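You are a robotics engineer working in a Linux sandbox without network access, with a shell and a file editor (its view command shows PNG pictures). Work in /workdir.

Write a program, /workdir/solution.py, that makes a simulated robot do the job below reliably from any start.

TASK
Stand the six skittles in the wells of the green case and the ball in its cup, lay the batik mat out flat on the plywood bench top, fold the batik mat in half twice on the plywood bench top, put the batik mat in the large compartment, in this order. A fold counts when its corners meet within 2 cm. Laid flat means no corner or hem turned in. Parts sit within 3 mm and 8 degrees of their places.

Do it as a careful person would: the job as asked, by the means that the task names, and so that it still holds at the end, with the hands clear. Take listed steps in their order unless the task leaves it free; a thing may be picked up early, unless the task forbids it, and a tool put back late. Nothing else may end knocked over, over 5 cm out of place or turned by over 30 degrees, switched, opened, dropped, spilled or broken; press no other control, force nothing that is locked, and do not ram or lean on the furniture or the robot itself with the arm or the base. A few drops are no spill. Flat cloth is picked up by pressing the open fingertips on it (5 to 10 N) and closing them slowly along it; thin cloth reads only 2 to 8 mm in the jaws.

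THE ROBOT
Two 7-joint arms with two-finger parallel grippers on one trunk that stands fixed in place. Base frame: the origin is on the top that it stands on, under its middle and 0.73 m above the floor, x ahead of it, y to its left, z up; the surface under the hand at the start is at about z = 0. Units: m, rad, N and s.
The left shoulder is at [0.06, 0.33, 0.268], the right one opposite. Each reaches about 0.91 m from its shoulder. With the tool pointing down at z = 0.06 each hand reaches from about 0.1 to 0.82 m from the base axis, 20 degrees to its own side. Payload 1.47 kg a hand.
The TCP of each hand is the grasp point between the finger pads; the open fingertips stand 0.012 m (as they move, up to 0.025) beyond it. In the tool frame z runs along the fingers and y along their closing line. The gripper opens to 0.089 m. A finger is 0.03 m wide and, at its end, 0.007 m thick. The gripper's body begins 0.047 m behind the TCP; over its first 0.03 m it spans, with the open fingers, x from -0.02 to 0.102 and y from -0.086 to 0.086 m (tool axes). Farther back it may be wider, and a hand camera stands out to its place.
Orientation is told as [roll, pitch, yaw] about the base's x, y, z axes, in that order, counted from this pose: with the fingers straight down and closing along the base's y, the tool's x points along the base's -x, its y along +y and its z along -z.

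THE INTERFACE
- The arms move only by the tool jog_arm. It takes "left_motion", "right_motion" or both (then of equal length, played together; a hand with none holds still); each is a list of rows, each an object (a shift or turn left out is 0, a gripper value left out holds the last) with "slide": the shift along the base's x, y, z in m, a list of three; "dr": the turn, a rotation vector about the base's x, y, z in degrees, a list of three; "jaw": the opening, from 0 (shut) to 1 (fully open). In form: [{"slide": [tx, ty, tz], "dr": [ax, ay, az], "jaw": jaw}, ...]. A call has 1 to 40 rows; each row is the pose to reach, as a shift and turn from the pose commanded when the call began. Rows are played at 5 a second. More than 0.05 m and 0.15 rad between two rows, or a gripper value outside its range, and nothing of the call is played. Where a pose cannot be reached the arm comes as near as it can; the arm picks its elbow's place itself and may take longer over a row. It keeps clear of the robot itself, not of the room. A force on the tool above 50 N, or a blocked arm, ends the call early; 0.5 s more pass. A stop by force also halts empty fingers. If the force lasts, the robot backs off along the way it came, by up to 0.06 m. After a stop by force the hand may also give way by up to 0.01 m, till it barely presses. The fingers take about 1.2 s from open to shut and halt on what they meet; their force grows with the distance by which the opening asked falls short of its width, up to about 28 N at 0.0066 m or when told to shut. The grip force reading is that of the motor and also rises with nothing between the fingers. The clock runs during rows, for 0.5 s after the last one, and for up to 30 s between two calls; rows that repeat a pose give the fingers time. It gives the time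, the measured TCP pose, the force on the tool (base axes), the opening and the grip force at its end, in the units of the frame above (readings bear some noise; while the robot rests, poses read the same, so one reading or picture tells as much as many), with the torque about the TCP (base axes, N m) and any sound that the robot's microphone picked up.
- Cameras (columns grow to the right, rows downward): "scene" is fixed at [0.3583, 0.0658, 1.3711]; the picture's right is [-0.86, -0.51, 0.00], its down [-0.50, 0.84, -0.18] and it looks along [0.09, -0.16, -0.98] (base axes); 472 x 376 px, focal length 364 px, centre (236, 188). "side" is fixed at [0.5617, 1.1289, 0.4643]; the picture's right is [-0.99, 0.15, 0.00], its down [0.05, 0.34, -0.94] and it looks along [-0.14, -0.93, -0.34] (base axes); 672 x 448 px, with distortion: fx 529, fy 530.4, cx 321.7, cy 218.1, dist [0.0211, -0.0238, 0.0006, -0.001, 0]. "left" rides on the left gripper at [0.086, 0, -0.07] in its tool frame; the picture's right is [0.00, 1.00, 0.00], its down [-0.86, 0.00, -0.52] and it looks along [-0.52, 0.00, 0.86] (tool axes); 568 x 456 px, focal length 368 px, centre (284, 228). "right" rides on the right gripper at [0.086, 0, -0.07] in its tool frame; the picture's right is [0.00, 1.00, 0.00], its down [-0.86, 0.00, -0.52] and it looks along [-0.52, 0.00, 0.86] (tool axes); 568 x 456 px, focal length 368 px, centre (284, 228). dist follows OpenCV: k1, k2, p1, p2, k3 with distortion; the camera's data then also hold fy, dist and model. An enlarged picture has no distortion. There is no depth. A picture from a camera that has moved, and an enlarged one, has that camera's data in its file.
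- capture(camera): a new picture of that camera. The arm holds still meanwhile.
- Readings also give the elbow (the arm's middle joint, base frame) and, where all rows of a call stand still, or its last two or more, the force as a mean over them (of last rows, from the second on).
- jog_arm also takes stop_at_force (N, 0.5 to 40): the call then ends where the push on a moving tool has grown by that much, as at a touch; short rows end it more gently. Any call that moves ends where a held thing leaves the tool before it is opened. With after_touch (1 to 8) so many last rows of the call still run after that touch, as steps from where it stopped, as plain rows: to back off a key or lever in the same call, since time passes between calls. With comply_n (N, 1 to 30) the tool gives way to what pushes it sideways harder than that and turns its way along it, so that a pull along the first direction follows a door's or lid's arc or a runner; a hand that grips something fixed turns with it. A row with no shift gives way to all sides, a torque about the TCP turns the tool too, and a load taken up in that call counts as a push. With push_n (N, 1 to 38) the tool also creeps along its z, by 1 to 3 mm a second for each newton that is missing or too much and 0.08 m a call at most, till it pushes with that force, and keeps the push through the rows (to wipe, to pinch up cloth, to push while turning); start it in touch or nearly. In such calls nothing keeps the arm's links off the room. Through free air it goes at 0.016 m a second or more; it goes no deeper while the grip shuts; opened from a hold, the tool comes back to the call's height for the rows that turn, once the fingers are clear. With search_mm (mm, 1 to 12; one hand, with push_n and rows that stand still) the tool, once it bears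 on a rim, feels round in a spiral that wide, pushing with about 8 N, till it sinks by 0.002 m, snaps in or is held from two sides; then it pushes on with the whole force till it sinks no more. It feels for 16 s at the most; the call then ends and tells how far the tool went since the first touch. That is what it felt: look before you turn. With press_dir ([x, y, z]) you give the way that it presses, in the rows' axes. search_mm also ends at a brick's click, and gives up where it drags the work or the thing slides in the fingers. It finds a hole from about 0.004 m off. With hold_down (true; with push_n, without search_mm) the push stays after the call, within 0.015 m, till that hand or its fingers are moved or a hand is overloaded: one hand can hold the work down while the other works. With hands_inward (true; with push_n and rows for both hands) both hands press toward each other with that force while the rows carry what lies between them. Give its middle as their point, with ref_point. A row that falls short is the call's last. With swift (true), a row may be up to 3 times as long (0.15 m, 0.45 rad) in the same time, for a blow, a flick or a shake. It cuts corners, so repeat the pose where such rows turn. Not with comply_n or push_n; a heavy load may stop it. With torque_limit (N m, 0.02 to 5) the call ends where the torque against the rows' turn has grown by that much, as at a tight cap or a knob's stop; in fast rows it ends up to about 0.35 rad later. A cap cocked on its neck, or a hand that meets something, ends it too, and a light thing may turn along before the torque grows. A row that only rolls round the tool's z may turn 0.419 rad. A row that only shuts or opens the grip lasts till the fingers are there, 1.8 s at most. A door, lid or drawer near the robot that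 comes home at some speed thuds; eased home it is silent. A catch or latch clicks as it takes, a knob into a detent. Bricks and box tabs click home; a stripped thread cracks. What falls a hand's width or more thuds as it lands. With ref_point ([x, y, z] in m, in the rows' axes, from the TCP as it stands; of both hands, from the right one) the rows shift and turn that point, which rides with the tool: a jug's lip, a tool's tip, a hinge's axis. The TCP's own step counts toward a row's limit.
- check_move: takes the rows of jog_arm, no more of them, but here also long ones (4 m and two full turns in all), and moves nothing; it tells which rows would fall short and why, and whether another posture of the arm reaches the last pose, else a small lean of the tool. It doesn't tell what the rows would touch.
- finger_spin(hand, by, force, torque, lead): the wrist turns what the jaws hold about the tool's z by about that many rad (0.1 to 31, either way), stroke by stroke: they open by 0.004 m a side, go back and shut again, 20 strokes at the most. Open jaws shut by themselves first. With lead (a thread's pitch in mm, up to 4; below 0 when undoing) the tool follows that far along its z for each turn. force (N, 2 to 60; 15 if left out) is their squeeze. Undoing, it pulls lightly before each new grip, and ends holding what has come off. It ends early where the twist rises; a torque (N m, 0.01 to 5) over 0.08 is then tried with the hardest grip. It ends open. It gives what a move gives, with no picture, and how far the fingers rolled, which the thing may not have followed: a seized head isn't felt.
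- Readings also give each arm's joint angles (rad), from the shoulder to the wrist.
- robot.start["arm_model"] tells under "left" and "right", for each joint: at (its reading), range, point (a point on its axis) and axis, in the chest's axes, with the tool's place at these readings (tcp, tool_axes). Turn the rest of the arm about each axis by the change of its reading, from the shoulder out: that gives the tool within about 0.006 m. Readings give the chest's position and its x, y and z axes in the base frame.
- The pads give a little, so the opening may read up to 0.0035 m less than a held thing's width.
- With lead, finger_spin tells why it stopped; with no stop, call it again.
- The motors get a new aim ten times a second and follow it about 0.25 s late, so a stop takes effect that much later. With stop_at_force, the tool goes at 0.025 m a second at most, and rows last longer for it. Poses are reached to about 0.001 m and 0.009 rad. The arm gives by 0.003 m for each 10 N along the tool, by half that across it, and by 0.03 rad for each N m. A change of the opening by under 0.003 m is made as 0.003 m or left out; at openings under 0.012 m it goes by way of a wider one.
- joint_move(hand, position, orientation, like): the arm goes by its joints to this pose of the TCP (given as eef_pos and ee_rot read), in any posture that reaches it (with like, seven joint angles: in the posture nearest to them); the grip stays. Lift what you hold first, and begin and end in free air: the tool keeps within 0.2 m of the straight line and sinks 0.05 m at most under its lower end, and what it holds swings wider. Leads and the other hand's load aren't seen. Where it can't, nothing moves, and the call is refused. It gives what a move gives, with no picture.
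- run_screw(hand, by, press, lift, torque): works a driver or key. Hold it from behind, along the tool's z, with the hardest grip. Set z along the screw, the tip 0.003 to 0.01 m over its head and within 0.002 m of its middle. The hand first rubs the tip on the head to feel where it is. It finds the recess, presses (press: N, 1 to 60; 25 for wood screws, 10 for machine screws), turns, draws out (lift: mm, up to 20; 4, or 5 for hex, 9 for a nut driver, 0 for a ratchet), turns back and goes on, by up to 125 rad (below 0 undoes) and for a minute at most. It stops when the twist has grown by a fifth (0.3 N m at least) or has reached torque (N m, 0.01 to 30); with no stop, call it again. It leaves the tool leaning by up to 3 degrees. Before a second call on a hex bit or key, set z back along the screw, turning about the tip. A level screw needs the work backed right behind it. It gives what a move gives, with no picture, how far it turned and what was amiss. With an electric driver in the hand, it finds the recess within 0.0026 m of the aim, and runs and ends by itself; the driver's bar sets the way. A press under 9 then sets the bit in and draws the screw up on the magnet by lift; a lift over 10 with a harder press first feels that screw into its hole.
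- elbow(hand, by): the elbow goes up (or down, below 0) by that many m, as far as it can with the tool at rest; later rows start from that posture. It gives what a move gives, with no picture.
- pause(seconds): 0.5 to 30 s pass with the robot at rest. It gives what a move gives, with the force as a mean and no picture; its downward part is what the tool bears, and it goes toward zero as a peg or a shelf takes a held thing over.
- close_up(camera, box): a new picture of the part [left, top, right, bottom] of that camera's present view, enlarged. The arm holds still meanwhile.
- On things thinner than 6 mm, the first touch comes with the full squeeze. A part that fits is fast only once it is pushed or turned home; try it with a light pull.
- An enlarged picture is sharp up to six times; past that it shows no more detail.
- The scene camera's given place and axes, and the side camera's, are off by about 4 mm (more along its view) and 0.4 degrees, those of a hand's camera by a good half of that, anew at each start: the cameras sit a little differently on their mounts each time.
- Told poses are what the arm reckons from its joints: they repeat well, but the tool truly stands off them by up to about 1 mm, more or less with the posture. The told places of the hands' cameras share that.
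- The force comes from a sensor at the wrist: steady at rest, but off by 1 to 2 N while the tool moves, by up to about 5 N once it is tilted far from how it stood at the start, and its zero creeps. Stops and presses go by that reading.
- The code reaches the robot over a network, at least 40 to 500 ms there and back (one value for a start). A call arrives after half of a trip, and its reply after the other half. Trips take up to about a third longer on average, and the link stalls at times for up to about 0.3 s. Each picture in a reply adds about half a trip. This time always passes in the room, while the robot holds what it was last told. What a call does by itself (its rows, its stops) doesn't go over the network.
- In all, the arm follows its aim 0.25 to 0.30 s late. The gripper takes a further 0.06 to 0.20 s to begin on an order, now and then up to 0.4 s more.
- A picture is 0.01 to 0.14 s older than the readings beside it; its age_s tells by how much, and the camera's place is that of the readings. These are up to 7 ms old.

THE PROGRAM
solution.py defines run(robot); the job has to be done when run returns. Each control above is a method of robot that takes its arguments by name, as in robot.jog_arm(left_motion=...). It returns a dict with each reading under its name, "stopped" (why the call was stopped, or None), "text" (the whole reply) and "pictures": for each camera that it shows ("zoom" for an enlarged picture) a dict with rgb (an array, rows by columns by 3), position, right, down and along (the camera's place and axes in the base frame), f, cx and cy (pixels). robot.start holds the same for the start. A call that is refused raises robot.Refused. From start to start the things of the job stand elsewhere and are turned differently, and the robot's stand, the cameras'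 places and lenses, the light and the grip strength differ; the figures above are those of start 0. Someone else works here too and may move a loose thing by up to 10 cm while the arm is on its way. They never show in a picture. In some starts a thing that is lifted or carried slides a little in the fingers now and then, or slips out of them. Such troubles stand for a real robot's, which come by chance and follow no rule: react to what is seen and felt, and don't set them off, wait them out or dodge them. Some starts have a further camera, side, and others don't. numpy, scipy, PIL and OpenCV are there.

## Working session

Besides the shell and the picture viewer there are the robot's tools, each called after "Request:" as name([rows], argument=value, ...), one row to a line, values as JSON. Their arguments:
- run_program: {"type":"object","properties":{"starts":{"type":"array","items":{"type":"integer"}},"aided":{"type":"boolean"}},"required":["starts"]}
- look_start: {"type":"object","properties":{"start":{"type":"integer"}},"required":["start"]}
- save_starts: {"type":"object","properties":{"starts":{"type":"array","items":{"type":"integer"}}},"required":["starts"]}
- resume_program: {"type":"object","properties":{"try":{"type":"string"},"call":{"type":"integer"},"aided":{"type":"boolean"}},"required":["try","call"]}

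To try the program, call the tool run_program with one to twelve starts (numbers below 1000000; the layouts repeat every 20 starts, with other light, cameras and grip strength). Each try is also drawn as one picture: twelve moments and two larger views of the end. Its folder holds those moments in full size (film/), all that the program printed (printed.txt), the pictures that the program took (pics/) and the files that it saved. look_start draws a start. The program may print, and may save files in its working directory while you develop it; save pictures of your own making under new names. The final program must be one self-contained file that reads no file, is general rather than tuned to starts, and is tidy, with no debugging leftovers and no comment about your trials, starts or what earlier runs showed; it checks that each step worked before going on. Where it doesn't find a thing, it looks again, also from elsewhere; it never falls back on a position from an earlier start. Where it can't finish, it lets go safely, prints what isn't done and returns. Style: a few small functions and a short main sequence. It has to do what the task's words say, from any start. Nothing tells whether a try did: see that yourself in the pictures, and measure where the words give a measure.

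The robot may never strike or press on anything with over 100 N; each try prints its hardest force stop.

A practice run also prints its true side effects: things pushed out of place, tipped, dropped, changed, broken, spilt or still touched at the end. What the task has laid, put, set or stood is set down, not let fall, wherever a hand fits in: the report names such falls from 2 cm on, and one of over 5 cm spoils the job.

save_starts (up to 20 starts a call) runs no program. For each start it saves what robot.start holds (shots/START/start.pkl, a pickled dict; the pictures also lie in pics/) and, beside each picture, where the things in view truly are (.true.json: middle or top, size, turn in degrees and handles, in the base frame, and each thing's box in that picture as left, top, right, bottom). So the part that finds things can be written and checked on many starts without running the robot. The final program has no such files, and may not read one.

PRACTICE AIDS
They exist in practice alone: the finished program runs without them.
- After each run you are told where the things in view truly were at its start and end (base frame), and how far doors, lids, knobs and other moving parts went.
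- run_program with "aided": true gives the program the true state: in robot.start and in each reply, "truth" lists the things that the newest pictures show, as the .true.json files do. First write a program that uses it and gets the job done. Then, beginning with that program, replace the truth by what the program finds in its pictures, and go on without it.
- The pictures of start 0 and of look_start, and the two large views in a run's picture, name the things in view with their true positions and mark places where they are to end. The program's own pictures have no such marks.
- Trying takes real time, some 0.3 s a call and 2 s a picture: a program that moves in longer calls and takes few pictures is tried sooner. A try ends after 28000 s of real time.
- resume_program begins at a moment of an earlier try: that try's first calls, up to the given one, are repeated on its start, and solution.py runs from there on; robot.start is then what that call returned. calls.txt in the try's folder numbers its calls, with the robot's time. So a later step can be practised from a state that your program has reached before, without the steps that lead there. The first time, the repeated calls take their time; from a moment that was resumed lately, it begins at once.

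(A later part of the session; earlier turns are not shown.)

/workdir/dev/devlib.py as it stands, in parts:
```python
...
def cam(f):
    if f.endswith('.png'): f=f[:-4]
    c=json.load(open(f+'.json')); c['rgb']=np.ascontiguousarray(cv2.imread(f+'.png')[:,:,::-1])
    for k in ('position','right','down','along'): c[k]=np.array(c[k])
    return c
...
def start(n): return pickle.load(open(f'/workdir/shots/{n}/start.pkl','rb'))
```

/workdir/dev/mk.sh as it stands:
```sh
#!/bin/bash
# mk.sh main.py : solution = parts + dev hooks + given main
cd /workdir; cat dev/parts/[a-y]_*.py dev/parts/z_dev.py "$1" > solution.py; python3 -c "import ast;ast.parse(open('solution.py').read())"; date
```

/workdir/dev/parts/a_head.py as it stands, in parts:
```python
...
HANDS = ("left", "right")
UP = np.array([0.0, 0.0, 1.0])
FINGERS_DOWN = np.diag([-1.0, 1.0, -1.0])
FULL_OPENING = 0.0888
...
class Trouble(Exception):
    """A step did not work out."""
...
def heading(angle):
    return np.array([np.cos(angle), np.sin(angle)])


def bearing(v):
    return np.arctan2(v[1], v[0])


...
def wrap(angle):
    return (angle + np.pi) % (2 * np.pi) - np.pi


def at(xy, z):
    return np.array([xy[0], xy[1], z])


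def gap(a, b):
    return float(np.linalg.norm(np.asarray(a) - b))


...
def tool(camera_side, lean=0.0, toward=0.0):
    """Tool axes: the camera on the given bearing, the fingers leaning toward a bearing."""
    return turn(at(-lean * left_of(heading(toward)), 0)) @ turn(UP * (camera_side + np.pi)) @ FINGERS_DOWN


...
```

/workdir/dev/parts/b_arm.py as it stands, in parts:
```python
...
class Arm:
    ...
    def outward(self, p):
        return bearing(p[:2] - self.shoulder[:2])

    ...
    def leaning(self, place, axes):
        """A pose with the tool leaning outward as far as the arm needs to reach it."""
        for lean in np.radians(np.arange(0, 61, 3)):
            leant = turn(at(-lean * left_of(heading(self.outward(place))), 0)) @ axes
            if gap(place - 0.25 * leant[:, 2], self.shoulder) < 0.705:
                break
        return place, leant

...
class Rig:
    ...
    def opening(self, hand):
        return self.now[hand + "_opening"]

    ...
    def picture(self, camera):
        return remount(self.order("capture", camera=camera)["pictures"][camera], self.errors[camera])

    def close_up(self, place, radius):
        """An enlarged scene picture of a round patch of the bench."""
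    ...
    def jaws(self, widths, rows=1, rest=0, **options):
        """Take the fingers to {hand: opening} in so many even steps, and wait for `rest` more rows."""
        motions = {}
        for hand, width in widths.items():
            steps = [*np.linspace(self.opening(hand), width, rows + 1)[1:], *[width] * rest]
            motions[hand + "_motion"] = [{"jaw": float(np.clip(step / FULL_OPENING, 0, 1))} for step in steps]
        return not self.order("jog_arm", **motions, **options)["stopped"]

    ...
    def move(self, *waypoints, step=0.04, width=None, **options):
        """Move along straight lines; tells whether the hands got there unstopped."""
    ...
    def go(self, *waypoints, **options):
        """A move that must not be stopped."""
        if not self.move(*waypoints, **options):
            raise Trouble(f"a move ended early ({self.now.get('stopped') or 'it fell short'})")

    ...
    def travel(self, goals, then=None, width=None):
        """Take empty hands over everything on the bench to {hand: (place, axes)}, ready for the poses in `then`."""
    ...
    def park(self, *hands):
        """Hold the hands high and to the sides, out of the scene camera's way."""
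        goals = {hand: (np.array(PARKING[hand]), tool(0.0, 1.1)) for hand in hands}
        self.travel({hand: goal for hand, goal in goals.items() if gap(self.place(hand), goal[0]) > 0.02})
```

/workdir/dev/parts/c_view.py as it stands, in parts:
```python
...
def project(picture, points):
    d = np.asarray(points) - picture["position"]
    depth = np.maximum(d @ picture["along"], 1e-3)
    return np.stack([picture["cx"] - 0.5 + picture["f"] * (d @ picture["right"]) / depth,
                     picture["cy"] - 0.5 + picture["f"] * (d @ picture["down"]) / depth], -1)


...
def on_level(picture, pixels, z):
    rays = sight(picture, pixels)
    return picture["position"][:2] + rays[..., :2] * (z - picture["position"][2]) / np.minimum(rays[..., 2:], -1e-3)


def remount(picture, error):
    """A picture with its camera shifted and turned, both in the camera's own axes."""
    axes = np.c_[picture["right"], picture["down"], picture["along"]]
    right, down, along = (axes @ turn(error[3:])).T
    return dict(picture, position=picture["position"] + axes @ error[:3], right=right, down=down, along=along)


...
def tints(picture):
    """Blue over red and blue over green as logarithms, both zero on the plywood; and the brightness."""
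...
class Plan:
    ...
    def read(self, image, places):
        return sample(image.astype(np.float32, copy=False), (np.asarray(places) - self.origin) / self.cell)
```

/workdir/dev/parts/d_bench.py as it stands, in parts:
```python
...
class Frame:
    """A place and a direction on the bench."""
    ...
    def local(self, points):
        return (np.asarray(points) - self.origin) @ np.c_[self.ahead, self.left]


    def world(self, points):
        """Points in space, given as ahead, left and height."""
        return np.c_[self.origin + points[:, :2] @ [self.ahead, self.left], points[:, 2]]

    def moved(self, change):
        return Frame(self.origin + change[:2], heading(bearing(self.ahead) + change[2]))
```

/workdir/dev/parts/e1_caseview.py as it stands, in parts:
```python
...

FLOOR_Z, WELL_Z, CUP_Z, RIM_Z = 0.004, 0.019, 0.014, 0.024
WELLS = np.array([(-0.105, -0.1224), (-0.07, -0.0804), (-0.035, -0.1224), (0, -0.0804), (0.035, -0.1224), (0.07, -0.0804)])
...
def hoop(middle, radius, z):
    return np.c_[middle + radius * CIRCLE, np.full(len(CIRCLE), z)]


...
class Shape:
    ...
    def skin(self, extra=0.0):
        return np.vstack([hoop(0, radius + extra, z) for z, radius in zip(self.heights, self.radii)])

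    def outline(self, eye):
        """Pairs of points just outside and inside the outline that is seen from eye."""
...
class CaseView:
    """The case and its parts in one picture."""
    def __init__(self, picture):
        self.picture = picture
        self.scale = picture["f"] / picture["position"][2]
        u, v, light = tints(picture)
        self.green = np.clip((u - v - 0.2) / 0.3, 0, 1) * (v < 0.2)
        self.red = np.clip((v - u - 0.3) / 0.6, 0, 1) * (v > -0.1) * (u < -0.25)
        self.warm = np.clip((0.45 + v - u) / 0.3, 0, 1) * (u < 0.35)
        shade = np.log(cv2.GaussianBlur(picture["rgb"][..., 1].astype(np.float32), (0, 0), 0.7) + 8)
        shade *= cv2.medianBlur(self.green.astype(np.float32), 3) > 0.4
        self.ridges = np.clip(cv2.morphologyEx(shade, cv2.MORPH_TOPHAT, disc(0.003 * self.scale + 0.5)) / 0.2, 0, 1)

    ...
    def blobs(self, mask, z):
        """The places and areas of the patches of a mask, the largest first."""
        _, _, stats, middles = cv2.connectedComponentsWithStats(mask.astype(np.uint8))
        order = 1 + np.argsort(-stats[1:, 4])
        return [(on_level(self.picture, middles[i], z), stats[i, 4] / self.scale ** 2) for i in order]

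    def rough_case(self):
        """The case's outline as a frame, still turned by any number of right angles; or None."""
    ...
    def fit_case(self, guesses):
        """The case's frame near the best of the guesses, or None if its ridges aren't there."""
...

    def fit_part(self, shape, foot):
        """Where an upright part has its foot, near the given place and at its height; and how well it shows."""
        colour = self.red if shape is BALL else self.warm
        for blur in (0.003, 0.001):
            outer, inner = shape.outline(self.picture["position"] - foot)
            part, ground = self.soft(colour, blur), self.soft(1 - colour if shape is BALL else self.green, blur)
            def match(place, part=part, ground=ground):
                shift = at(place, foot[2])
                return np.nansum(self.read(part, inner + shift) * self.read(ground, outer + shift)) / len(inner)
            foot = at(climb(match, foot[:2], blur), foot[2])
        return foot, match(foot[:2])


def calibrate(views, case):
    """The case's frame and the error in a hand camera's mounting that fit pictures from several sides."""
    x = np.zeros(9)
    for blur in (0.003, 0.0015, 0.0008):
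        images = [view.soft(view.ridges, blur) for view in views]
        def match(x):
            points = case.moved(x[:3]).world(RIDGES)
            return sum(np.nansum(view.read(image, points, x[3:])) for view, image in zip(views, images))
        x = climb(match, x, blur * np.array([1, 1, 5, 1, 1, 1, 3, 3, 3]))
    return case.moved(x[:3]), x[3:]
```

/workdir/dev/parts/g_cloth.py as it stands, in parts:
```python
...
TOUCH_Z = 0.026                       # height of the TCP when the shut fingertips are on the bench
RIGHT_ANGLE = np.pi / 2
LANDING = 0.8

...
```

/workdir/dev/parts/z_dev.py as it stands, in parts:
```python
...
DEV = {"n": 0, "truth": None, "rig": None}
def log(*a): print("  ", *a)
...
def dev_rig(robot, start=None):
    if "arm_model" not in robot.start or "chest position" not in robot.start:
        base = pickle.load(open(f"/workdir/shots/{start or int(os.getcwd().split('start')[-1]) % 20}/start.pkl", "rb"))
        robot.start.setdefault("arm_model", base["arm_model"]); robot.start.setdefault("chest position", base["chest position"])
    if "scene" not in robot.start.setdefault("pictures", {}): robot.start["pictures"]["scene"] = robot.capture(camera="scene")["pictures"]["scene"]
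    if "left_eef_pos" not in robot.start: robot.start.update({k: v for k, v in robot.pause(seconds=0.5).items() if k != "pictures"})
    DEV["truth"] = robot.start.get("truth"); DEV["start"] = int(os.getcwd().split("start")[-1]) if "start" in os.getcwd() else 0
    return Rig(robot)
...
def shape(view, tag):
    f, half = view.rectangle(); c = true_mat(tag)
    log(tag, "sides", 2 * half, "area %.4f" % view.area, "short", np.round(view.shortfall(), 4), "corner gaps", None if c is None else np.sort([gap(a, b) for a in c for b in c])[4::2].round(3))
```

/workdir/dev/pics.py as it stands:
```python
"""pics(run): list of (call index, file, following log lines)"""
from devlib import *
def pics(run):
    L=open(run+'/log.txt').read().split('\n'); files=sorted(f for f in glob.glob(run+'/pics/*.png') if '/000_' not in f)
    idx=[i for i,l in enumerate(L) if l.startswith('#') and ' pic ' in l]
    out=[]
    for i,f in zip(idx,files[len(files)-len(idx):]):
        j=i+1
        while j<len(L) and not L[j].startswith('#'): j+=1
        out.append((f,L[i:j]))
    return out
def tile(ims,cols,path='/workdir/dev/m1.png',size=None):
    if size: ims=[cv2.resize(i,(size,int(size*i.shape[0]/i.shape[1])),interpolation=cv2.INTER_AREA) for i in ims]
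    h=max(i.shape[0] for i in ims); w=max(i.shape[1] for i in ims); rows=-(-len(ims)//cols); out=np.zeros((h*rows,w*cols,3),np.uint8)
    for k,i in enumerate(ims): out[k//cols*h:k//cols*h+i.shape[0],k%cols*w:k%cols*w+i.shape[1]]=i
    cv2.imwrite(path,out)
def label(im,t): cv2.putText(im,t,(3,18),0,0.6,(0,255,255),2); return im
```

```bash
cd /workdir/dev; mv parts/f_matview.py parts/m_matview.py; mv parts/g_cloth.py parts/n_cloth.py; mv parts/h_fold.py parts/p_fold.py; mv parts/e1_caseview.py parts/e_caseview.py; grep -l "g_cloth\|h_fold\|f_matview" *.py; python3 t.py
```

```text
[0.7496 0.1756] 22.89911819888526 0.95758164 0.06629276275634766
[0.0939 0.0501] 768.5687358941437 [0.1074 0.0506] 0.37069035
[0.0447 0.0932] 10.0204528799758 [0.0523 0.0956] 0.495365
[0.0465 0.0988] 7.0143170159830595 [0.0523 0.0956] 0.49536696
[0.0424 0.0088] 2.0040905759951597 [0.0474 0.005 ] 0.48146683
[0.0401 0.008 ] 1.0020452879975799 [0.0474 0.005 ] 0.4814639
[0.7565 0.1805] 22.80458091523045 1.0199884
[0.7561 0.1795] 22.842244920392496 0.9374487
[0.7522 0.1758] 22.767052579161028 0.9214719
[0.7532 0.1855] 22.424832161363682 1.0075444
[0.7515 0.1803] 22.906361866773995 [ 1.3416  3.5944 -1.1813 -4.8601 -3.4424 -1.9987] 0.7342867851257324
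[0.7518 0.1805] 22.73731011203373 [ 0.8496  2.5507 -0.7511 -9.45   -1.7454  0.6762] 1.402113676071167
[0.7517 0.1803] 22.890139911546225 [ 1.2441  3.9424 -1.4196 -3.6209 -3.253  -1.841 ] 1.9324901103973389
[0.7515 0.1802] 22.897651323608432 0.97661114
     [-2.0206  0.0173] 0.46
     [-0.7705  0.1318] 0.43
     [0.7123 0.0342] 0.44
     [-1.6764  1.5256] 0.46
     [-0.6934  1.4692] 0.42
     [0.5956 1.5897] 0.39
[0.7514 0.1806] 22.865081512663537 0.9284584
     [-1.1203  0.2741] 0.14
     [-1.2583  1.4672] 0.28
     [0.6249 2.11  ] 0.37
     [3.93   1.5986] 0.0
     [ 6.5898 -5.5625] 0.0
     [0.5062 2.2814] 0.03
[0.7519 0.1803] 22.854642152707004 0.94944084
     [-0.2119  2.2695] 0.39
     [1.2384 2.8857] 0.52
     [2.9705 3.2175] 0.38
     [ -5.2194 -87.7361] 0.39
     [1.0396 3.6584] 0.32
     [2.7059 4.3106] 0.28
[0.7521 0.1806] 22.767375447790457 1.0003262
     [-0.9081 -0.358 ] 0.61
     [3.9272 1.6053] 0.0
     [3.9272 1.6053] 0.0
     [3.9272 1.6053] 0.0
     [3.9272 1.6053] 0.0
     [3.9272 1.6053] 0.0
0 [-3.4009 -4.2437]; 1 [-7.038   0.8298]; 2 [ 4.8878 -3.1266]; 3 [2.4236 1.0257]; 4 [-2.0418  3.6045]; 5 [-12.6512  -2.6965]; 6 [2.9953 6.6865]; 7 [1.8374 2.6752]; 8 [-0.989   0.8559]; 9 [-3.7593  0.0342]; 10 [ 4.136  -7.8457]; 11 [ 2.7047 -3.3389]; 12 [-16.2465   3.6276]; 13 [-8.4368 11.654 ]; 14 [ 3.6026 -3.0651]; 15 [1.4325 3.3346]; 16 [0.3199 3.2987]; 17 [1.6252 6.2664]; 18 [-4.3812 -6.2097]; 19 [-2.4053 -0.471 ]; 
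```

```bash
cd /workdir/dev; cat > t.py <<'E'
from pics import *
ims=[]
for f,box in (('003_start0/pics/009_left',(140,230,430,456)),('002_start0/pics/019_zoom',(80,130,370,356))):
    c=cam('/workdir/runs/'+f); v=CaseView(c); u,w,l=tints(c)
    crop=lambda im:cv2.resize(np.ascontiguousarray(im[box[1]:box[3],box[0]:box[2]]),None,fx=1.6,fy=1.6,interpolation=cv2.INTER_NEAREST)
    ims+=[crop(c['rgb'][:,:,::-1]),crop((np.dstack([v.warm,v.green,v.red])*255).astype(np.uint8)),crop(cv2.applyColorMap(np.clip((u-w+1)*128,0,255).astype(np.uint8),cv2.COLORMAP_TURBO))]
    if 'left' in f:
        print(c['rgb'][340,240:330:3]); print((u-w)[340,240:330:3]); print(c['rgb'][275:300:2,300]); print((u-w)[275:300:2,300])
tile(ims,3)
E
python3 t.py | tr -d '\n' | sed 's/  */ /g'
```

```text
[[104 156 99] [101 153 99] [104 156 98] [110 163 105] [108 161 106] [102 155 99] [103 157 100] [110 161 106] [108 158 103] [108 158 103] [109 159 104] [106 156 102] [107 157 102] [117 148 100] [ 97 47 28] [102 35 23] [ 95 34 20] [ 90 33 19] [ 94 32 21] [ 99 32 20] [110 34 26] [128 36 26] [127 45 25] [152 115 72] [131 137 88] [ 99 141 93] [101 144 97] [106 150 101] [108 152 102] [109 149 102]][ 0.5714 0.5799 0.5716 0.5641 0.5685 0.5742 0.5759 0.5542 0.5532 0.546 0.5476 0.5526 0.5506 0.3994 -0.3923 -0.7847 -0.6871 -0.6707 -0.7234 -0.8155 -0.9068 -0.9659 -0.7018 -0.0848 0.2335 0.5207 0.5268 0.5158 0.5153 0.4917][[66 99 64] [60 94 58] [58 89 56] [58 80 49] [43 50 24] [51 51 24] [55 55 24] [64 63 30] [68 63 33] [68 68 31] [68 66 31] [75 68 35] [77 69 35]][0.5655 0.5983 0.5717 0.4835 0.314 0.1887 0.1794 0.1711 0.1376 0.1697 0.1485 0.1083 0.0999]
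```

View /workdir/dev/m1.png

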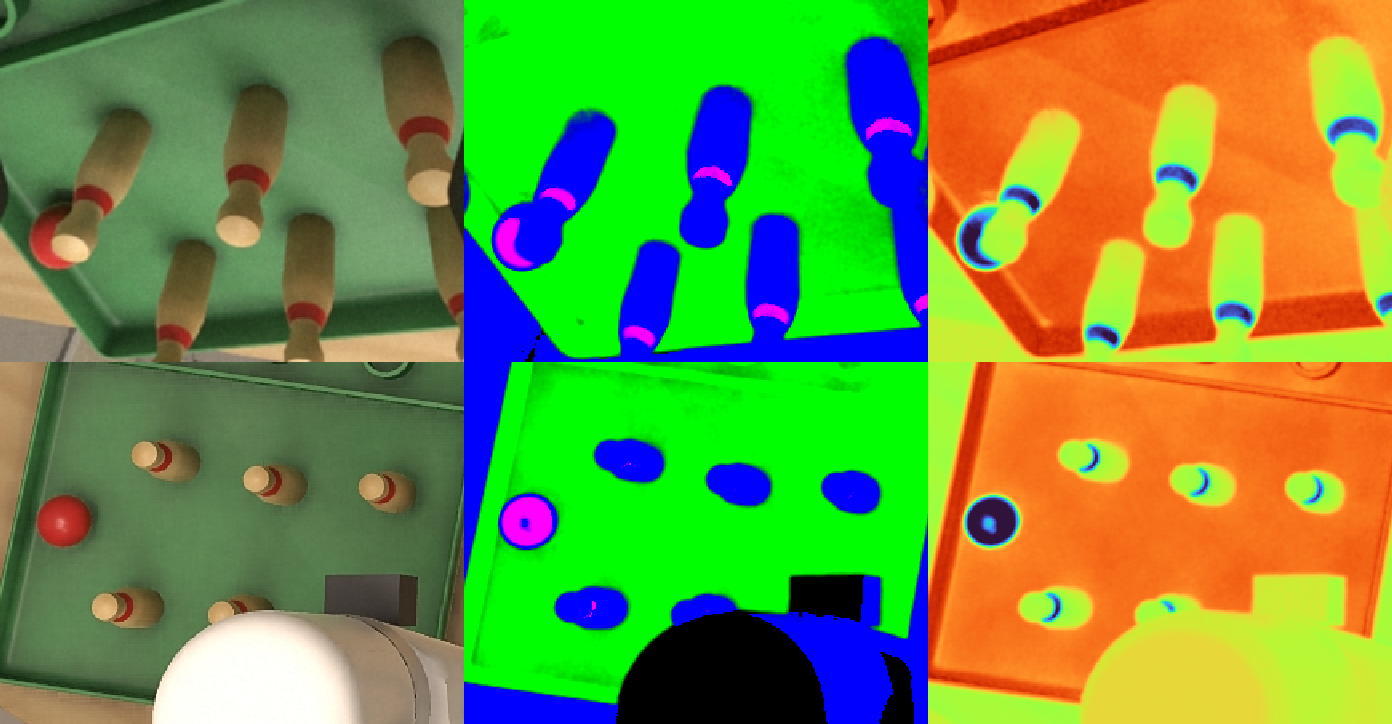

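```bash
cd /workdir/dev; cat > t.py <<'E'
from pics import *
x=np.load('casefit.npy'); k=Frame(x[:2],heading(x[2])); ims=[]
for i,box,m in ((9,(140,230,430,456),2.5),(4,(110,140,370,400),2.2)):
    c=remount(cam('/workdir/runs/003_start0/pics/%03d_left'%i),x[3:9]); v=CaseView(c)
    im=cv2.resize(np.ascontiguousarray(c['rgb'][box[1]:box[3],box[0]:box[2],::-1]),None,fx=m,fy=m,interpolation=cv2.INTER_CUBIC)
    for p in [(-0.09,0.005),(-0.022,0.01),(0.046,0.005),(-0.085,0.095),(-0.017,0.09),(0.051,0.095)]:
        foot=at(k(*p),FLOOR_Z); o,n=SKITTLE.outline(c['position']-foot)
        for q in project(c,(o+n)/2+foot): cv2.circle(im,tuple(((q+.5-box[:2])*m-.5).round().astype(int).tolist()),0,(255,0,255),-1)
        f,s=v.fit_part(SKITTLE,foot); print('    ',(k.local(f[:2])-p)*1000,round(s,2))
    ims.append(im)
tile(ims,2)
E
python3 t.py
```

```text
     [0.2871 1.566 ] 0.4
     [1.4759 2.1867] 0.52
     [3.0756 2.6788] 0.38
     [ -4.7145 -88.43  ] 0.4
     [1.5242 3.3673] 0.32
     [3.2012 4.1705] 0.28
     [-1.7986 -0.1954] 0.47
     [-0.6974 -0.1361] 0.45
     [ 0.5397 -0.1409] 0.44
     [-1.5629  1.1931] 0.47
     [-0.6468  1.0308] 0.43
     [0.4371 1.059 ] 0.39
```

View /workdir/dev/m1.png

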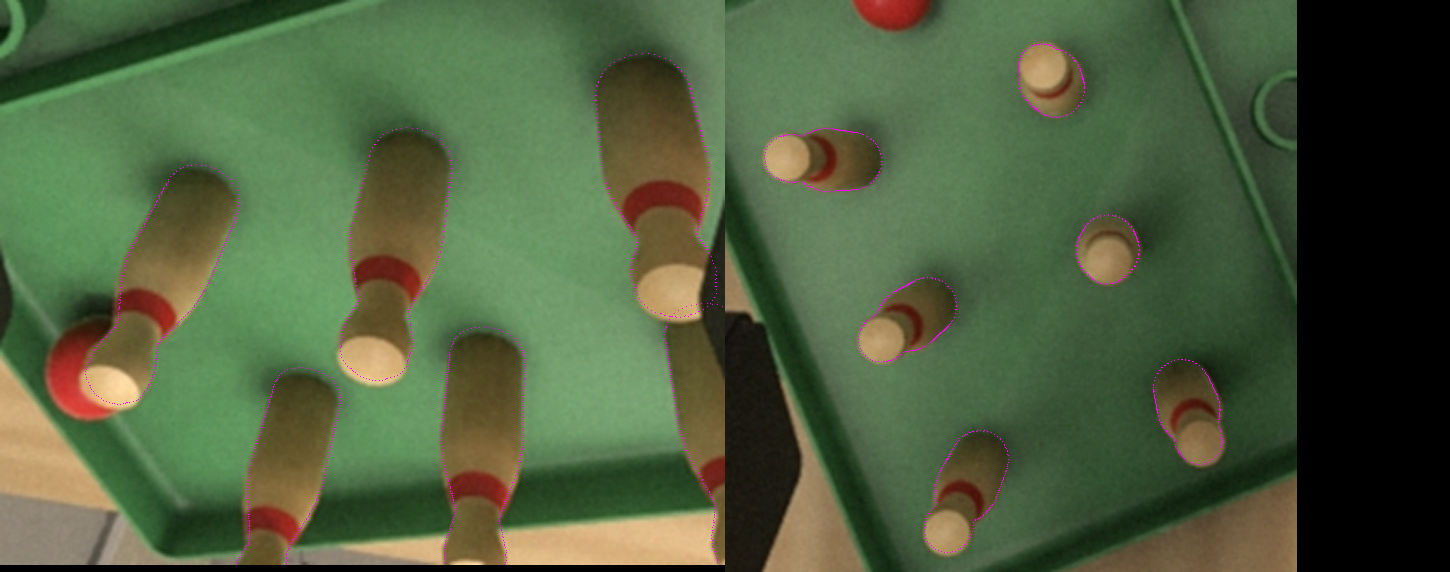

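```bash
cd /workdir/dev; python3 - <<'E'
s=open('parts/e_caseview.py').read()
s=s.replace("0.004, 0.019, 0.014, 0.024","0.004, 0.018, 0.0133, 0.023")
s=s.replace("np.clip((v - u - 0.3) / 0.6, 0, 1) * (v > -0.1) * (u < -0.25)","np.clip((v - u - 0.1) / 0.6, 0, 1) * (u < 0)")
s=s.replace("np.clip((u - v - 0.2) / 0.3, 0, 1) * (v < 0.2)","np.clip((u - v - 0.22) / 0.24, 0, 1) * (v < 0.2)").replace("np.clip((0.45 + v - u) / 0.3, 0, 1) * (u < 0.35)","np.clip((0.46 + v - u) / 0.24, 0, 1) * (u < 0.35)")
s=s.replace('''    def fit_part(self, shape, foot):
        """Where an upright part has its foot, near the given place and at its height; and how well it shows."""
        colour = self.red if shape is BALL else self.warm
        for blur in (0.003, 0.001):''','''    def fit_part(self, shape, foot, blurs=(0.003, 0.0007)):
        """Where an upright part has its foot, near the given place and at its height; and how well it shows."""
        colour = self.red if shape is BALL else self.warm
        for blur in blurs:''')
s=s.replace('''

def calibrate(''','''
    def parts(self):
        """The feet of the standing skittles, and that of the ball or None."""
        skittles, ball = [], None
        for place, area in self.blobs(self.red > 0.45, BAND_Z + FLOOR_Z):
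            if area > 4e-4 and ball is None:
                sphere = on_level(self.picture, project(self.picture, at(place, BAND_Z + FLOOR_Z)), 0.022)
                foot, score = self.fit_part(BALL, at(sphere, FLOOR_Z + 0.002))
                ball = foot[:2] if score > 0.3 else None
            elif area > 4e-6 and all(gap(place, other) > 0.02 for other in skittles):
                foot, score = self.fit_part(SKITTLE, at(place, FLOOR_Z))
                log("skittle", foot, round(score, 2), round(area * 1e6))
                if score > 0.25:
                    skittles.append(foot[:2])
        return skittles, ball


def calibrate(''')
open('parts/e_caseview.py','w').write(s)
E
cat > parts/f_kit.py <<'E'


# ---------------------------------------------------------------- the skittles and the ball

HAND_CAMERA, CAMERA_VIEW = np.array([0.086, 0, -0.07]), np.array([-0.517, 0, 0.856])
FINGERTIP = 0.0245                    # how far the fingers reach beyond the TCP when they hold a part


def hand_clearance(pose, width, points):
    """How far points stay from the fingers, the gripper's body and its camera."""
    local = (points - pose[0]) @ pose[1]
    local[:, 1] = abs(local[:, 1])
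    boxes = np.array([[(-0.015, width / 2, -1), (0.015, width / 2 + 0.007, FINGERTIP)],
                      [(-0.013, width / 2, -1), (0.013, width / 2 + 0.017, FINGERTIP - 0.012)],
                      [(-0.013, 0, -1), (0.013, 0.062, -0.022)],
                      [(-0.022, 0, -1), (0.022, 0.06, -0.046)],
                      [(-0.04, 0, -1), (0.04, 0.06, -0.075)],
                      [(0.065, 0, -1), (0.102, 0.03, -0.046)]])
    boxes[2:, 0, 1] = -1
    return np.maximum(boxes[:, None, 0] - local, local - boxes[:, None, 1]).max(2).min()


def distance_to_path(point, a, b):
    return gap(point, a + np.clip((point - a) @ (b - a) / max((b - a) @ (b - a), 1e-9), 0, 1) * (b - a))


class Kit:
    """Standing the skittles in their wells and the ball in its cup, with the left hand."""

    def __init__(self, rig):
        self.rig, self.arm = rig, rig.arms["left"]
        self.case, self.skittles, self.ball = None, [], None

    def survey(self):
        """Find the case, and the parts in its frame, with the scene camera."""
        rig = self.rig
        rig.park(*HANDS)
        for _ in range(3):
            rough = CaseView(rig.picture("scene")).rough_case()
            view = rough and CaseView(rig.close_up(rough.origin, 0.22))
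            rough = view and view.rough_case()
            case = rough and view.fit_case([rough.moved((0, 0, k * RIGHT_ANGLE)) for k in range(4)])
            if case:
                skittles, ball = view.parts()
                self.case, self.skittles = case, [case.local(foot) for foot in skittles]
                self.ball = None if ball is None else case.local(ball)
                log("survey", case.origin, np.degrees(bearing(case.ahead)), view.quality, np.round(self.skittles, 4).tolist(), self.ball); true_parts(self)
                return
        raise Trouble("the case is not to be seen")

    def look(self):
        """A picture from the hand, which also tells where exactly the case stands."""
        view = CaseView(self.rig.picture("left"))
        case = view.fit_case([self.case])
        log("look", view.quality, case and ((case.origin - self.case.origin) * 1000, np.degrees(wrap(bearing(case.ahead) - bearing(self.case.ahead)))))
        if case is None:
            raise Trouble("the case is no longer where it was")
        self.case = case
        return view

    def calibrate(self):
        """Look at the wells from three sides, to learn how the hand's and the scene camera truly sit."""
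        rig, rough, views = self.rig, self.case, []
        target = at(self.case(0, -0.06), RIM_Z)
        for side in (-1.6, 0.0, 1.6):
            axes = tool(self.arm.outward(target) + side, 0.25, self.arm.outward(target))
            for _ in range(3):
                place, axes = self.arm.leaning(target - axes @ (HAND_CAMERA + 0.26 * CAMERA_VIEW), axes)
            rig.travel({"left": (place, axes)})
            views.append(self.look())
        self.case, rig.errors["left"] = calibrate(views, self.case)
        scene_axes = np.array([rig.scene[axis] for axis in ("right", "down", "along")])
        rig.errors["scene"] = np.r_[scene_axes @ at(self.case.origin - rough.origin, 0), 0, 0, 0]
        log("calibrated", self.case.origin, np.degrees(bearing(self.case.ahead)), rig.errors["left"] * 1000, rig.errors["scene"] * 1000)

    def free_wells(self):
        return [well for well in WELLS if all(gap(well, skittle) > 0.006 for skittle in self.skittles)]

    def loose_skittles(self):
        return [skittle for skittle in self.skittles if all(gap(well, skittle) > 0.006 for well in WELLS)]

    def ball_in_cup(self):
        return self.ball is not None and gap(self.ball, CUP) < 0.005

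    def route(self, foot, target):
        """The way for a part, in the case's frame, and the height its foot needs on it."""
        entry = np.array([target[0], DIVIDER + 0.02])
        others = [s for s in self.skittles + [self.ball] if s is not None and gap(s, foot) > 0.006]
        room = min((distance_to_path(s, *leg) for s in others for leg in ((foot, entry), (entry, target))), default=1)
        return ([entry, target], RIM_Z + 0.012) if room > 0.031 else ([target], 0.095)

    def ball_grip(self, foot, skittles):
        """The tool's axes that leave most room round the ball at this foot, and that room."""
        floor = np.vstack([hoop(foot, radius, FLOOR_Z) for radius in np.arange(0.01, 0.045, 0.004)])
        walls = np.vstack([WALLS + at((x, y), z) for x in (-0.0015, 0.0015) for y in (-0.0015, 0.0015) for z in (0.001, -0.008)])
        things = self.case.world(np.vstack([floor, walls, *(SKITTLE.skin(0.003)[::5] + at(s, FLOOR_Z) for s in skittles)]))
        centre = at(self.case(*foot), FLOOR_Z + BALL_RADIUS + 0.005 * (gap(foot, CUP) < 0.005))
        choices = []
        for side in np.radians(np.arange(-140, 141, 7)):
            axes = self.arm.leaning(centre + 0.04 * UP, tool(self.arm.outward(centre) + side))[1]
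            choices.append((min(hand_clearance(self.holding(BALL, centre, axes), 0.038, things), 0.006) - 3e-4 * abs(side), axes))
        return max(choices, key=lambda choice: choice[0])[::-1]

    @staticmethod
    def holding(shape, point, axes):
        """The pose that has the gripped point of a part at this place."""
        return point - axes[:, 2] * (FINGERTIP - (0.007 if shape is BALL else 0.011)), axes

    def pose(self, shape, foot, z, axes):
        return {"left": self.holding(shape, at(self.case(*foot), z + shape.grip), axes)}

    def holds(self, shape):
        width = 2 * np.interp(shape.grip, shape.heights, shape.radii)
        return width - 0.008 < self.rig.opening("left") < width + 0.004

    def pick(self, shape, foot, axes):
        """Take the part that stands at foot, as the hand's camera finds it."""
        rig = self.rig
        rig.travel(self.pose(shape, foot, 0.05 + 0.05 * (shape is BALL), axes),
                   {"left": [self.pose(shape, foot, FLOOR_Z, axes)["left"]]}, 0.07)
        seen, score = self.look().fit_part(shape, at(self.case(*foot), FLOOR_Z))
        log("pick", (self.case.local(seen[:2]) - foot) * 1000, score, seen)
        if score < 0.25 or gap(seen[:2], self.case(*foot)) > 0.012:
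            raise Trouble("a part is no longer where it was")
        foot = self.case.local(seen[:2])
        rig.go(self.pose(shape, foot, 0.035, axes), step=0.01, width=0.039 if shape is BALL else 0.034)
        if not rig.move(self.pose(shape, foot, FLOOR_Z, axes), stop_at_force=6):
            raise Trouble("the fingers met something beside a part")
        rig.jaws({"left": 0.0}, rows=5, rest=2)
        if not self.holds(shape):
            raise Trouble("a part was not caught")
        return foot

    def carry(self, shape, *waypoints):
        self.rig.go(*waypoints, step=0.025)
        if not self.holds(shape):
            raise Trouble("a part slipped out of the fingers")

    def seat(self, shape, target, rest_z, axes):
        """Lower the held part into its place, aiming by the hand's camera, and let go."""
        rig, aim = self.rig, np.zeros(2)
        for _ in range(5):
            self.carry(shape, self.pose(shape, target + aim, RIM_Z + 0.003, axes))
            expected = at(self.case(*target + aim), RIM_Z + 0.003)
            view = self.look()
            seen, score = view.fit_part(shape, at(self.case(*target) + (expected[:2] - self.case(*target + aim)), expected[2]), (0.0015, 0.0007))
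            log("held", (seen - expected) * 1000, score); true_parts(self, expected)
            self.carry(shape, self.pose(shape, target + aim, RIM_Z - 0.002, axes))
            bottom = self.pose(shape, target + aim, rest_z - 0.001, axes)
            rig.move(bottom, step=0.002, stop_at_force=4)
            log("short by", (rig.place("left") - bottom["left"][0]) * 1000)
            if rig.place("left")[2] < bottom["left"][0][2] + 0.009:
                rig.jaws({"left": rig.opening("left") + 0.009}, rest=1)
                rig.go({"left": (rig.place("left") + 0.06 * UP, None)}, step=0.02)
                return
            if score > 0.15:
                aim = -(seen - expected)[:2] @ np.c_[self.case.ahead, self.case.left]
        raise Trouble("a part would not go into its place")

    def stand_skittle(self, well):
        foot = min(self.loose_skittles(), key=lambda s: (self.route(s, well)[1], gap(s, (0.13, 0.05))))
        stops, z = self.route(foot, well)
        far = at(max(self.case(*foot), self.case(*well), key=self.arm.radius), z + SKITTLE.grip)
        axes = self.arm.leaning(far, tool(self.arm.outward(far)))[1]
        foot = self.pick(SKITTLE, foot, axes)
        self.carry(SKITTLE, *(self.pose(SKITTLE, stop, z, axes) for stop in (foot, *stops)))
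        self.seat(SKITTLE, well, FLOOR_Z, axes)

    def cup_ball(self):
        (first, a), (last, b) = (self.ball_grip(foot, self.skittles) for foot in (self.ball, CUP))
        log("ball room", a, b)
        foot = self.pick(BALL, self.ball, first)
        self.carry(BALL, self.pose(BALL, foot, 0.09, first), self.pose(BALL, CUP, 0.09, last))
        self.seat(BALL, CUP, 0.009, last)

    def step(self):
        """Put one more part in its place; the ball goes last, unless the next skittle would bar its cup."""
        wells, loose = self.free_wells(), self.loose_skittles()
        if self.ball is not None and not self.ball_in_cup():
            if not wells or self.ball_grip(CUP, self.skittles + wells[:1])[1] < self.ball_grip(CUP, [])[1] - 0.001:
                return self.cup_ball()
        if not wells or not loose:
            raise Trouble("a part is missing")
        self.stand_skittle(wells[0])

    def done(self):
        return not self.free_wells() and self.ball_in_cup()
E
python3 - <<'E'
s=open('/workdir/dev/parts/n_cloth.py').read().replace("RIGHT_ANGLE = np.pi / 2\n","");open('/workdir/dev/parts/n_cloth.py','w').write(s)
s=open('/workdir/dev/parts/a_head.py').read().replace("FINGERS_DOWN =","RIGHT_ANGLE = np.pi / 2\nFINGERS_DOWN =");open('/workdir/dev/parts/a_head.py','w').write(s)
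E
cat >> parts/z_dev.py <<'E'
def true_parts(kit, near=None):
    T = DEV["truth"] or []
    for t in T:
        if "case" in t["name"] and near is None: print("   CASE", t["centre"], t["yaw"])
        if ("skittle" in t["name"] or "ball" in t["name"]) and (gap(t["centre"][:2], near[:2]) < 0.02 if near is not None else t["tilt"] > 1 and "ball" not in t["name"]):
            print("   TRUE", t["name"], t["centre"], "tilt", t["tilt"], t["foot_top_z"], near)
E
cat > main_kit.py <<'E'
def work(robot):
    rig = dev_rig(robot); kit = Kit(rig); notes = []
    kit.survey(); kit.calibrate()
    for _ in range(10):
        try: kit.step()
        except Trouble as t:
            log("Trouble", t); notes.append(str(t)[:40]); rig.jaws({"left": 0.045})
        kit.survey()
        if kit.done(): notes.append("done"); break
    return f"{notes} t={rig.now['clock']}"
E
./mk.sh dev/main_kit.py; cat > t.py <<'E'
from pics import *
class R(FakeRig): pass
for n in range(20):
    k=Kit(R(start(n))); T=json.load(open(f'/workdir/shots/{n}/pics/000_scene.true.json'))['things'][0]
    k.case=Frame(T['centre'][:2],heading(np.radians(T['yaw']))); b=np.array([.105,.05])
    lean=lambda a:int(np.degrees(np.arccos(-a[2,2])))
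    a,r=k.ball_grip(b,list(WELLS)); out=[n,'pick',lean(a),round(r*1000,1),'cup']
    for m in (0,4,5,6): a,r=k.ball_grip(CUP,list(WELLS[:m])); out+=[(lean(a),round(float(r)*1000,1))]
    print(*out)
E
time python3 t.py
```

```text
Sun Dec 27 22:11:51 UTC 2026
0 pick 18 2.7 cup (42, 1.7) (42, 1.7) (42, -1.1) (42, -12.9)
1 pick 0 5.6 cup (0, 1.7) (0, 1.7) (0, 1.7) (0, 1.7)
2 pick 18 3.3 cup (36, 1.5) (36, 1.5) (36, 0.9) (36, -9.1)
3 pick 0 5.6 cup (18, 1.9) (18, 1.9) (18, 1.9) (18, 1.8)
4 pick 0 5.7 cup (6, 1.7) (6, 1.7) (6, 1.7) (6, 1.7)
5 pick 18 1.6 cup (0, 2.3) (0, 2.3) (0, 2.3) (0, 2.3)
6 pick 0 5.8 cup (0, 2.0) (0, 2.0) (0, 2.0) (0, 2.0)
7 pick 0 6.0 cup (0, 2.5) (0, 2.5) (0, 2.5) (0, 2.5)
8 pick 3 5.8 cup (36, 0.2) (36, 0.2) (36, 0.2) (36, -8.1)
9 pick 0 5.9 cup (0, 1.8) (0, 1.8) (0, 1.8) (0, 1.8)
10 pick 0 6.0 cup (0, 2.6) (0, 2.6) (0, 2.6) (0, 2.6)
11 pick 0 5.7 cup (6, 1.7) (6, 1.7) (6, 1.7) (6, 1.7)
12 pick 0 6.0 cup (0, 2.5) (0, 2.5) (0, 2.5) (0, 2.5)
13 pick 0 5.9 cup (0, 1.7) (0, 1.7) (0, 1.7) (0, 1.7)
14 pick 0 5.6 cup (11, 0.8) (11, 0.8) (11, 0.8) (11, 0.8)
15 pick 21 3.3 cup (36, 1.4) (36, 1.4) (36, 1.4) (36, -8.0)
16 pick 0 5.7 cup (32, 0.4) (32, 0.4) (32, 0.4) (32, -5.5)
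17 pick 21 3.4 cup (33, 1.5) (33, 1.5) (33, 1.5) (32, -6.8)
18 pick 0 5.8 cup (0, 2.0) (0, 2.0) (0, 2.0) (0, 2.0)
19 pick 0 6.0 cup (0, 2.1) (0, 2.1) (0, 2.1) (0, 2.1)
real	0m7.667s
user	0m6.712s
sys	0m1.149s
```

Request:
run_program(starts=[0,1,2,3,5,7], aided=true)

```text
start 0: the program ran to its end; ended at 222 s after 134 calls; force stops 0; side effects: none; picture: runs/019_start0/film.png
truly, at the start (base frame, m): green game case middle [0.752, 0.179, 0.012], turned 23.0 degrees; red ball middle [0.829, 0.266, 0.02], turned 23.0 degrees; wooden skittle middle [0.667, 0.149, 0.041], turned 23.0 degrees; wooden skittle middle [0.727, 0.18, 0.041], turned 23.0 degrees; wooden skittle middle [0.792, 0.201, 0.041], turned 23.0 degrees; wooden skittle middle [0.636, 0.234, 0.041], turned 23.0 degrees; wooden skittle middle [0.701, 0.255, 0.041], turned 23.0 degrees; wooden skittle middle [0.762, 0.286, 0.041], turned 23.0 degrees; batik mat middle [0.32, 0.183, 0.023], its own corners [[0.356, 0.086, 0.001], [0.202, 0.17, 0.005], [0.237, 0.152, 0.013], [0.426, 0.185, 0.001]], 24% lying open; plywood bench top top [0.546, -0.058, 0.0], turned -180.0 degrees; large compartment top [0.733, 0.224, 0.004], turned 23.0 degrees
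truly, at the end (base frame, m): green game case middle [0.752, 0.179, 0.012], turned 23.0 degrees; red ball middle [0.896, 0.112, 0.024], turned 17.0 degrees; wooden skittle middle [0.703, 0.026, 0.041], turned 23.0 degrees; wooden skittle middle [0.718, 0.078, 0.041], turned 23.0 degrees; wooden skittle middle [0.783, 0.104, 0.041], turned 23.0 degrees; wooden skittle middle [0.847, 0.133, 0.041], turned 23.0 degrees; wooden skittle middle [0.832, 0.08, 0.041], turned 23.0 degrees; wooden skittle middle [0.768, 0.053, 0.041], turned 23.0 degrees; batik mat middle [0.32, 0.183, 0.023], its own corners [[0.356, 0.086, 0.001], [0.202, 0.17, 0.005], [0.237, 0.152, 0.013], [0.426, 0.185, 0.001]], 24% lying open; plywood bench top top [0.546, -0.058, 0.0], turned -180.0 degrees; large compartment top [0.733, 0.224, 0.004], turned 23.0 degrees
['done'] t=220.9

start 1: the program ran to its end; ended at 206 s after 134 calls; force stops 0; side effects: none; picture: runs/019_start1/film.png
truly, at the start (base frame, m): green game case middle [0.67, 0.118, 0.012], turned -121.0 degrees; red ball middle [0.659, 0.002, 0.02], turned -121.0 degrees; wooden skittle middle [0.721, 0.193, 0.041], turned -121.0 degrees; wooden skittle middle [0.69, 0.132, 0.041], turned -121.0 degrees; wooden skittle middle [0.651, 0.076, 0.041], turned -121.0 degrees; wooden skittle middle [0.795, 0.142, 0.041], turned -121.0 degrees; wooden skittle middle [0.756, 0.086, 0.041], turned -121.0 degrees; wooden skittle middle [0.725, 0.025, 0.041], turned -121.0 degrees; batik mat middle [0.402, 0.193, 0.02], its own corners [[0.424, 0.097, 0.001], [0.299, 0.166, 0.007], [0.273, 0.288, 0.001], [0.489, 0.212, 0.003]], 28% lying open; plywood bench top top [0.546, -0.058, 0.0], turned -180.0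 degrees; large compartment top [0.712, 0.093, 0.004], turned -121.0 degrees
truly, at the end (base frame, m): green game case middle [0.67, 0.118, 0.012], turned -121.0 degrees; red ball middle [0.514, 0.087, 0.024], turned 72.0 degrees; wooden skittle middle [0.62, 0.27, 0.041], turned -121.0 degrees; wooden skittle middle [0.639, 0.219, 0.041], turned -122.0 degrees; wooden skittle middle [0.601, 0.159, 0.041], turned -121.0 degrees; wooden skittle middle [0.567, 0.1, 0.041], turned -121.0 degrees; wooden skittle middle [0.549, 0.15, 0.041], turned -121.0 degrees; wooden skittle middle [0.584, 0.21, 0.041], turned -121.0 degrees; batik mat middle [0.402, 0.193, 0.02], its own corners [[0.424, 0.097, 0.001], [0.299, 0.166, 0.007], [0.273, 0.288, 0.001], [0.489, 0.212, 0.003]], 28% lying open; plywood bench top top [0.546, -0.058, 0.0], turned -180.0 degrees; large compartment top [0.712, 0.093, 0.004], turned -121.0 degrees
['done'] t=205.2

start 2: the program ran to its end; ended at 108 s after 87 calls; force stops 0; side effects: none; picture: runs/019_start2/film.png
truly, at the start (base frame, m): green game case middle [0.739, 0.164, 0.012], turned 15.0 degrees; red ball middle [0.828, 0.239, 0.02], turned 15.0 degrees; wooden skittle middle [0.651, 0.146, 0.041], turned 15.0 degrees; wooden skittle middle [0.715, 0.168, 0.041], turned 15.0 degrees; wooden skittle middle [0.782, 0.181, 0.041], turned 15.0 degrees; wooden skittle middle [0.633, 0.235, 0.041], turned 15.0 degrees; wooden skittle middle [0.7, 0.247, 0.041], turned 15.0 degrees; wooden skittle middle [0.764, 0.269, 0.041], turned 15.0 degrees; batik mat middle [0.324, 0.147, 0.021], its own corners [[0.401, 0.094, 0.001], [0.233, 0.108, 0.004], [0.307, 0.098, 0.045], [0.437, 0.228, 0.001]],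 24% lying open; plywood bench top top [0.546, -0.058, 0.0], turned -180.0 degrees; large compartment top [0.727, 0.211, 0.004], turned 15.0 degrees
truly, at the end (base frame, m): green game case middle [0.739, 0.164, 0.012], turned 15.0 degrees; red ball middle [0.828, 0.239, 0.02], turned 15.0 degrees; wooden skittle middle [0.624, 0.133, 0.028], turned -22.0 degrees; wooden skittle middle [0.745, 0.135, 0.025], turned 18.0 degrees; wooden skittle middle [0.692, 0.07, 0.041], turned 14.0 degrees; wooden skittle middle [0.633, 0.235, 0.041], turned 15.0 degrees; wooden skittle middle [0.736, 0.038, 0.041], turned 15.0 degrees; wooden skittle middle [0.668, 0.02, 0.041], turned 15.0 degrees; batik mat middle [0.324, 0.147, 0.021], its own corners [[0.401, 0.094, 0.001], [0.233, 0.108, 0.004], [0.307, 0.098, 0.045], [0.437, 0.228, 0.001]], 24% lying open; plywood bench top top [0.546, -0.058, 0.0], turned -180.0 degrees; large compartment top [0.727, 0.211, 0.004], turned 15.0 degrees
['a part is missing', 'a part is missing', 'a part is missing', 'a part is missing', 'a part is missing', 'a part is missing', 'a part is missing'] t=107.5

start 3: the program ran to its end; ended at 204 s after 134 calls; force stops 0; side effects: none; picture: runs/019_start3/film.png
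truly, at the start (base frame, m): green game case middle [0.736, 0.163, 0.012], turned 98.0 degrees; red ball middle [0.673, 0.261, 0.02], turned 98.0 degrees; wooden skittle middle [0.743, 0.073, 0.041], turned 98.0 degrees; wooden skittle middle [0.729, 0.14, 0.041], turned 98.0 degrees; wooden skittle middle [0.725, 0.208, 0.041], turned 98.0 degrees; wooden skittle middle [0.653, 0.067, 0.041], turned 98.0 degrees; wooden skittle middle [0.649, 0.135, 0.041], turned 98.0 degrees; wooden skittle middle [0.635, 0.201, 0.041], turned 98.0 degrees; batik mat middle [0.325, 0.119, 0.024], its own corners [[0.391, 0.056, 0.001], [0.235, 0.086, 0.001], [0.296, 0.063, 0.032], [0.433, 0.178, 0.001]], 22% lying open; plywood bench top top [0.546, -0.058, 0.0], turned -180.0 degrees; large compartment top [0.688, 0.157, 0.004], turned 98.0 degrees
truly, at the end (base frame, m): green game case middle [0.736, 0.163, 0.012], turned 98.0 degrees; red ball middle [0.839, 0.285, 0.024], turned -105.0 degrees; wooden skittle middle [0.871, 0.074, 0.041], turned 98.0 degrees; wooden skittle middle [0.825, 0.104, 0.041], turned 97.0 degrees; wooden skittle middle [0.815, 0.174, 0.041], turned 97.0 degrees; wooden skittle middle [0.806, 0.244, 0.041], turned 97.0 degrees; wooden skittle middle [0.853, 0.214, 0.041], turned 98.0 degrees; wooden skittle middle [0.862, 0.146, 0.041], turned 97.0 degrees; batik mat middle [0.325, 0.119, 0.024], its own corners [[0.391, 0.056, 0.001], [0.235, 0.086, 0.001], [0.296, 0.063, 0.032], [0.433, 0.178, 0.001]], 22% lying open; plywood bench top top [0.546, -0.058, 0.0], turned -180.0 degrees; large compartment top [0.688, 0.157, 0.004], turned 98.0 degrees
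['done'] t=204.2

start 5: the program ran to its end; ended at 156 s after 115 calls; force stops 0; side effects: none; picture: runs/019_start5/film.png
truly, at the start (base frame, m): green game case middle [0.713, 0.185, 0.012], turned -62.0 degrees; red ball middle [0.806, 0.115, 0.02], turned -62.0 degrees; wooden skittle middle [0.675, 0.267, 0.041], turned -62.0 degrees; wooden skittle middle [0.712, 0.209, 0.041], turned -62.0 degrees; wooden skittle middle [0.739, 0.147, 0.041], turned -62.0 degrees; wooden skittle middle [0.757, 0.304, 0.041], turned -62.0 degrees; wooden skittle middle [0.785, 0.242, 0.041], turned -62.0 degrees; wooden skittle middle [0.821, 0.184, 0.041], turned -62.0 degrees; batik mat middle [0.378, 0.125, 0.019], its own corners [[0.401, 0.021, 0.001], [0.266, 0.122, 0.002], [0.347, 0.109, 0.033], [0.472, 0.089, 0.001]], 27% lying open; plywood bench top top [0.546, -0.058, 0.0], turned -180.0 degrees; large compartment top [0.756, 0.208, 0.004], turned -62.0 degrees
truly, at the end (base frame, m): green game case middle [0.713, 0.185, 0.012], turned -62.0 degrees; red ball middle [0.806, 0.115, 0.02], turned -62.0 degrees; wooden skittle middle [0.557, 0.221, 0.041], turned -62.0 degrees; wooden skittle middle [0.61, 0.208, 0.041], turned -62.0 degrees; wooden skittle middle [0.643, 0.147, 0.041], turned -62.0 degrees; wooden skittle middle [0.757, 0.304, 0.041], turned -62.0 degrees; wooden skittle middle [0.622, 0.098, 0.041], turned -62.0 degrees; wooden skittle middle [0.59, 0.158, 0.041], turned -62.0 degrees; batik mat middle [0.378, 0.125, 0.019], its own corners [[0.401, 0.021, 0.001], [0.266, 0.122, 0.002], [0.347, 0.109, 0.033], [0.472, 0.089, 0.001]], 27% lying open; plywood bench top top [0.546, -0.058, 0.0], turned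 -180.0 degrees; large compartment top [0.756, 0.208, 0.004], turned -62.0 degrees
["the left hand can't reach [0.76 0.31 0.1", "the left hand can't reach [0.76 0.31 0.1", "the left hand can't reach [0.76 0.31 0.1", "the left hand can't reach [0.76 0.31 0.1", "the left hand can't reach [0.76 0.31 0.1"] t=155.4

start 7: the program ran to its end; ended at 40 s after 46 calls; force stops 0; side effects: none; picture: runs/019_start7/film.png
truly, at the start (base frame, m): green game case middle [0.729, 0.181, 0.012], turned 165.0 degrees; red ball middle [0.615, 0.159, 0.02], turned 165.0 degrees; wooden skittle middle [0.815, 0.154, 0.041], turned 165.0 degrees; wooden skittle middle [0.748, 0.166, 0.041], turned 165.0 degrees; wooden skittle middle [0.683, 0.188, 0.041], turned 165.0 degrees; wooden skittle middle [0.788, 0.068, 0.041], turned 165.0 degrees; wooden skittle middle [0.723, 0.09, 0.041], turned 165.0 degrees; wooden skittle middle [0.656, 0.102, 0.041], turned 165.0 degrees; batik mat middle [0.335, 0.125, 0.023], its own corners [[0.357, 0.07, 0.001], [0.234, 0.123, 0.002], [0.301, 0.097, 0.042], [0.459, 0.107, 0.003]], 22% lying open; plywood bench top top [0.546, -0.058, 0.0], turned -180.0 degrees; large compartment top [0.717, 0.134, 0.004], turned 165.0 degrees
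truly, at the end (base frame, m): green game case middle [0.729, 0.181, 0.012], turned 165.0 degrees; red ball middle [0.615, 0.159, 0.02], turned 165.0 degrees; wooden skittle middle [0.815, 0.154, 0.041], turned 165.0 degrees; wooden skittle middle [0.748, 0.166, 0.041], turned 165.0 degrees; wooden skittle middle [0.683, 0.188, 0.041], turned 165.0 degrees; wooden skittle middle [0.788, 0.068, 0.041], turned 165.0 degrees; wooden skittle middle [0.723, 0.09, 0.041], turned 165.0 degrees; wooden skittle middle [0.656, 0.102, 0.041], turned 165.0 degrees; batik mat middle [0.335, 0.125, 0.023], its own corners [[0.357, 0.07, 0.001], [0.234, 0.123, 0.002], [0.301, 0.097, 0.042], [0.459, 0.107, 0.003]], 22% lying open; plywood bench top top [0.546, -0.058, 0.0], turned -180.0 degrees; large compartment top [0.717, 0.134, 0.004], turned 165.0 degrees
['a part is missing', 'a part is missing', 'a part is missing', 'a part is missing', 'a part is missing', 'a part is missing', 'a part is missing', 'a part is missing', 'a part is missing', 'a part is missing'] t=39.5
```

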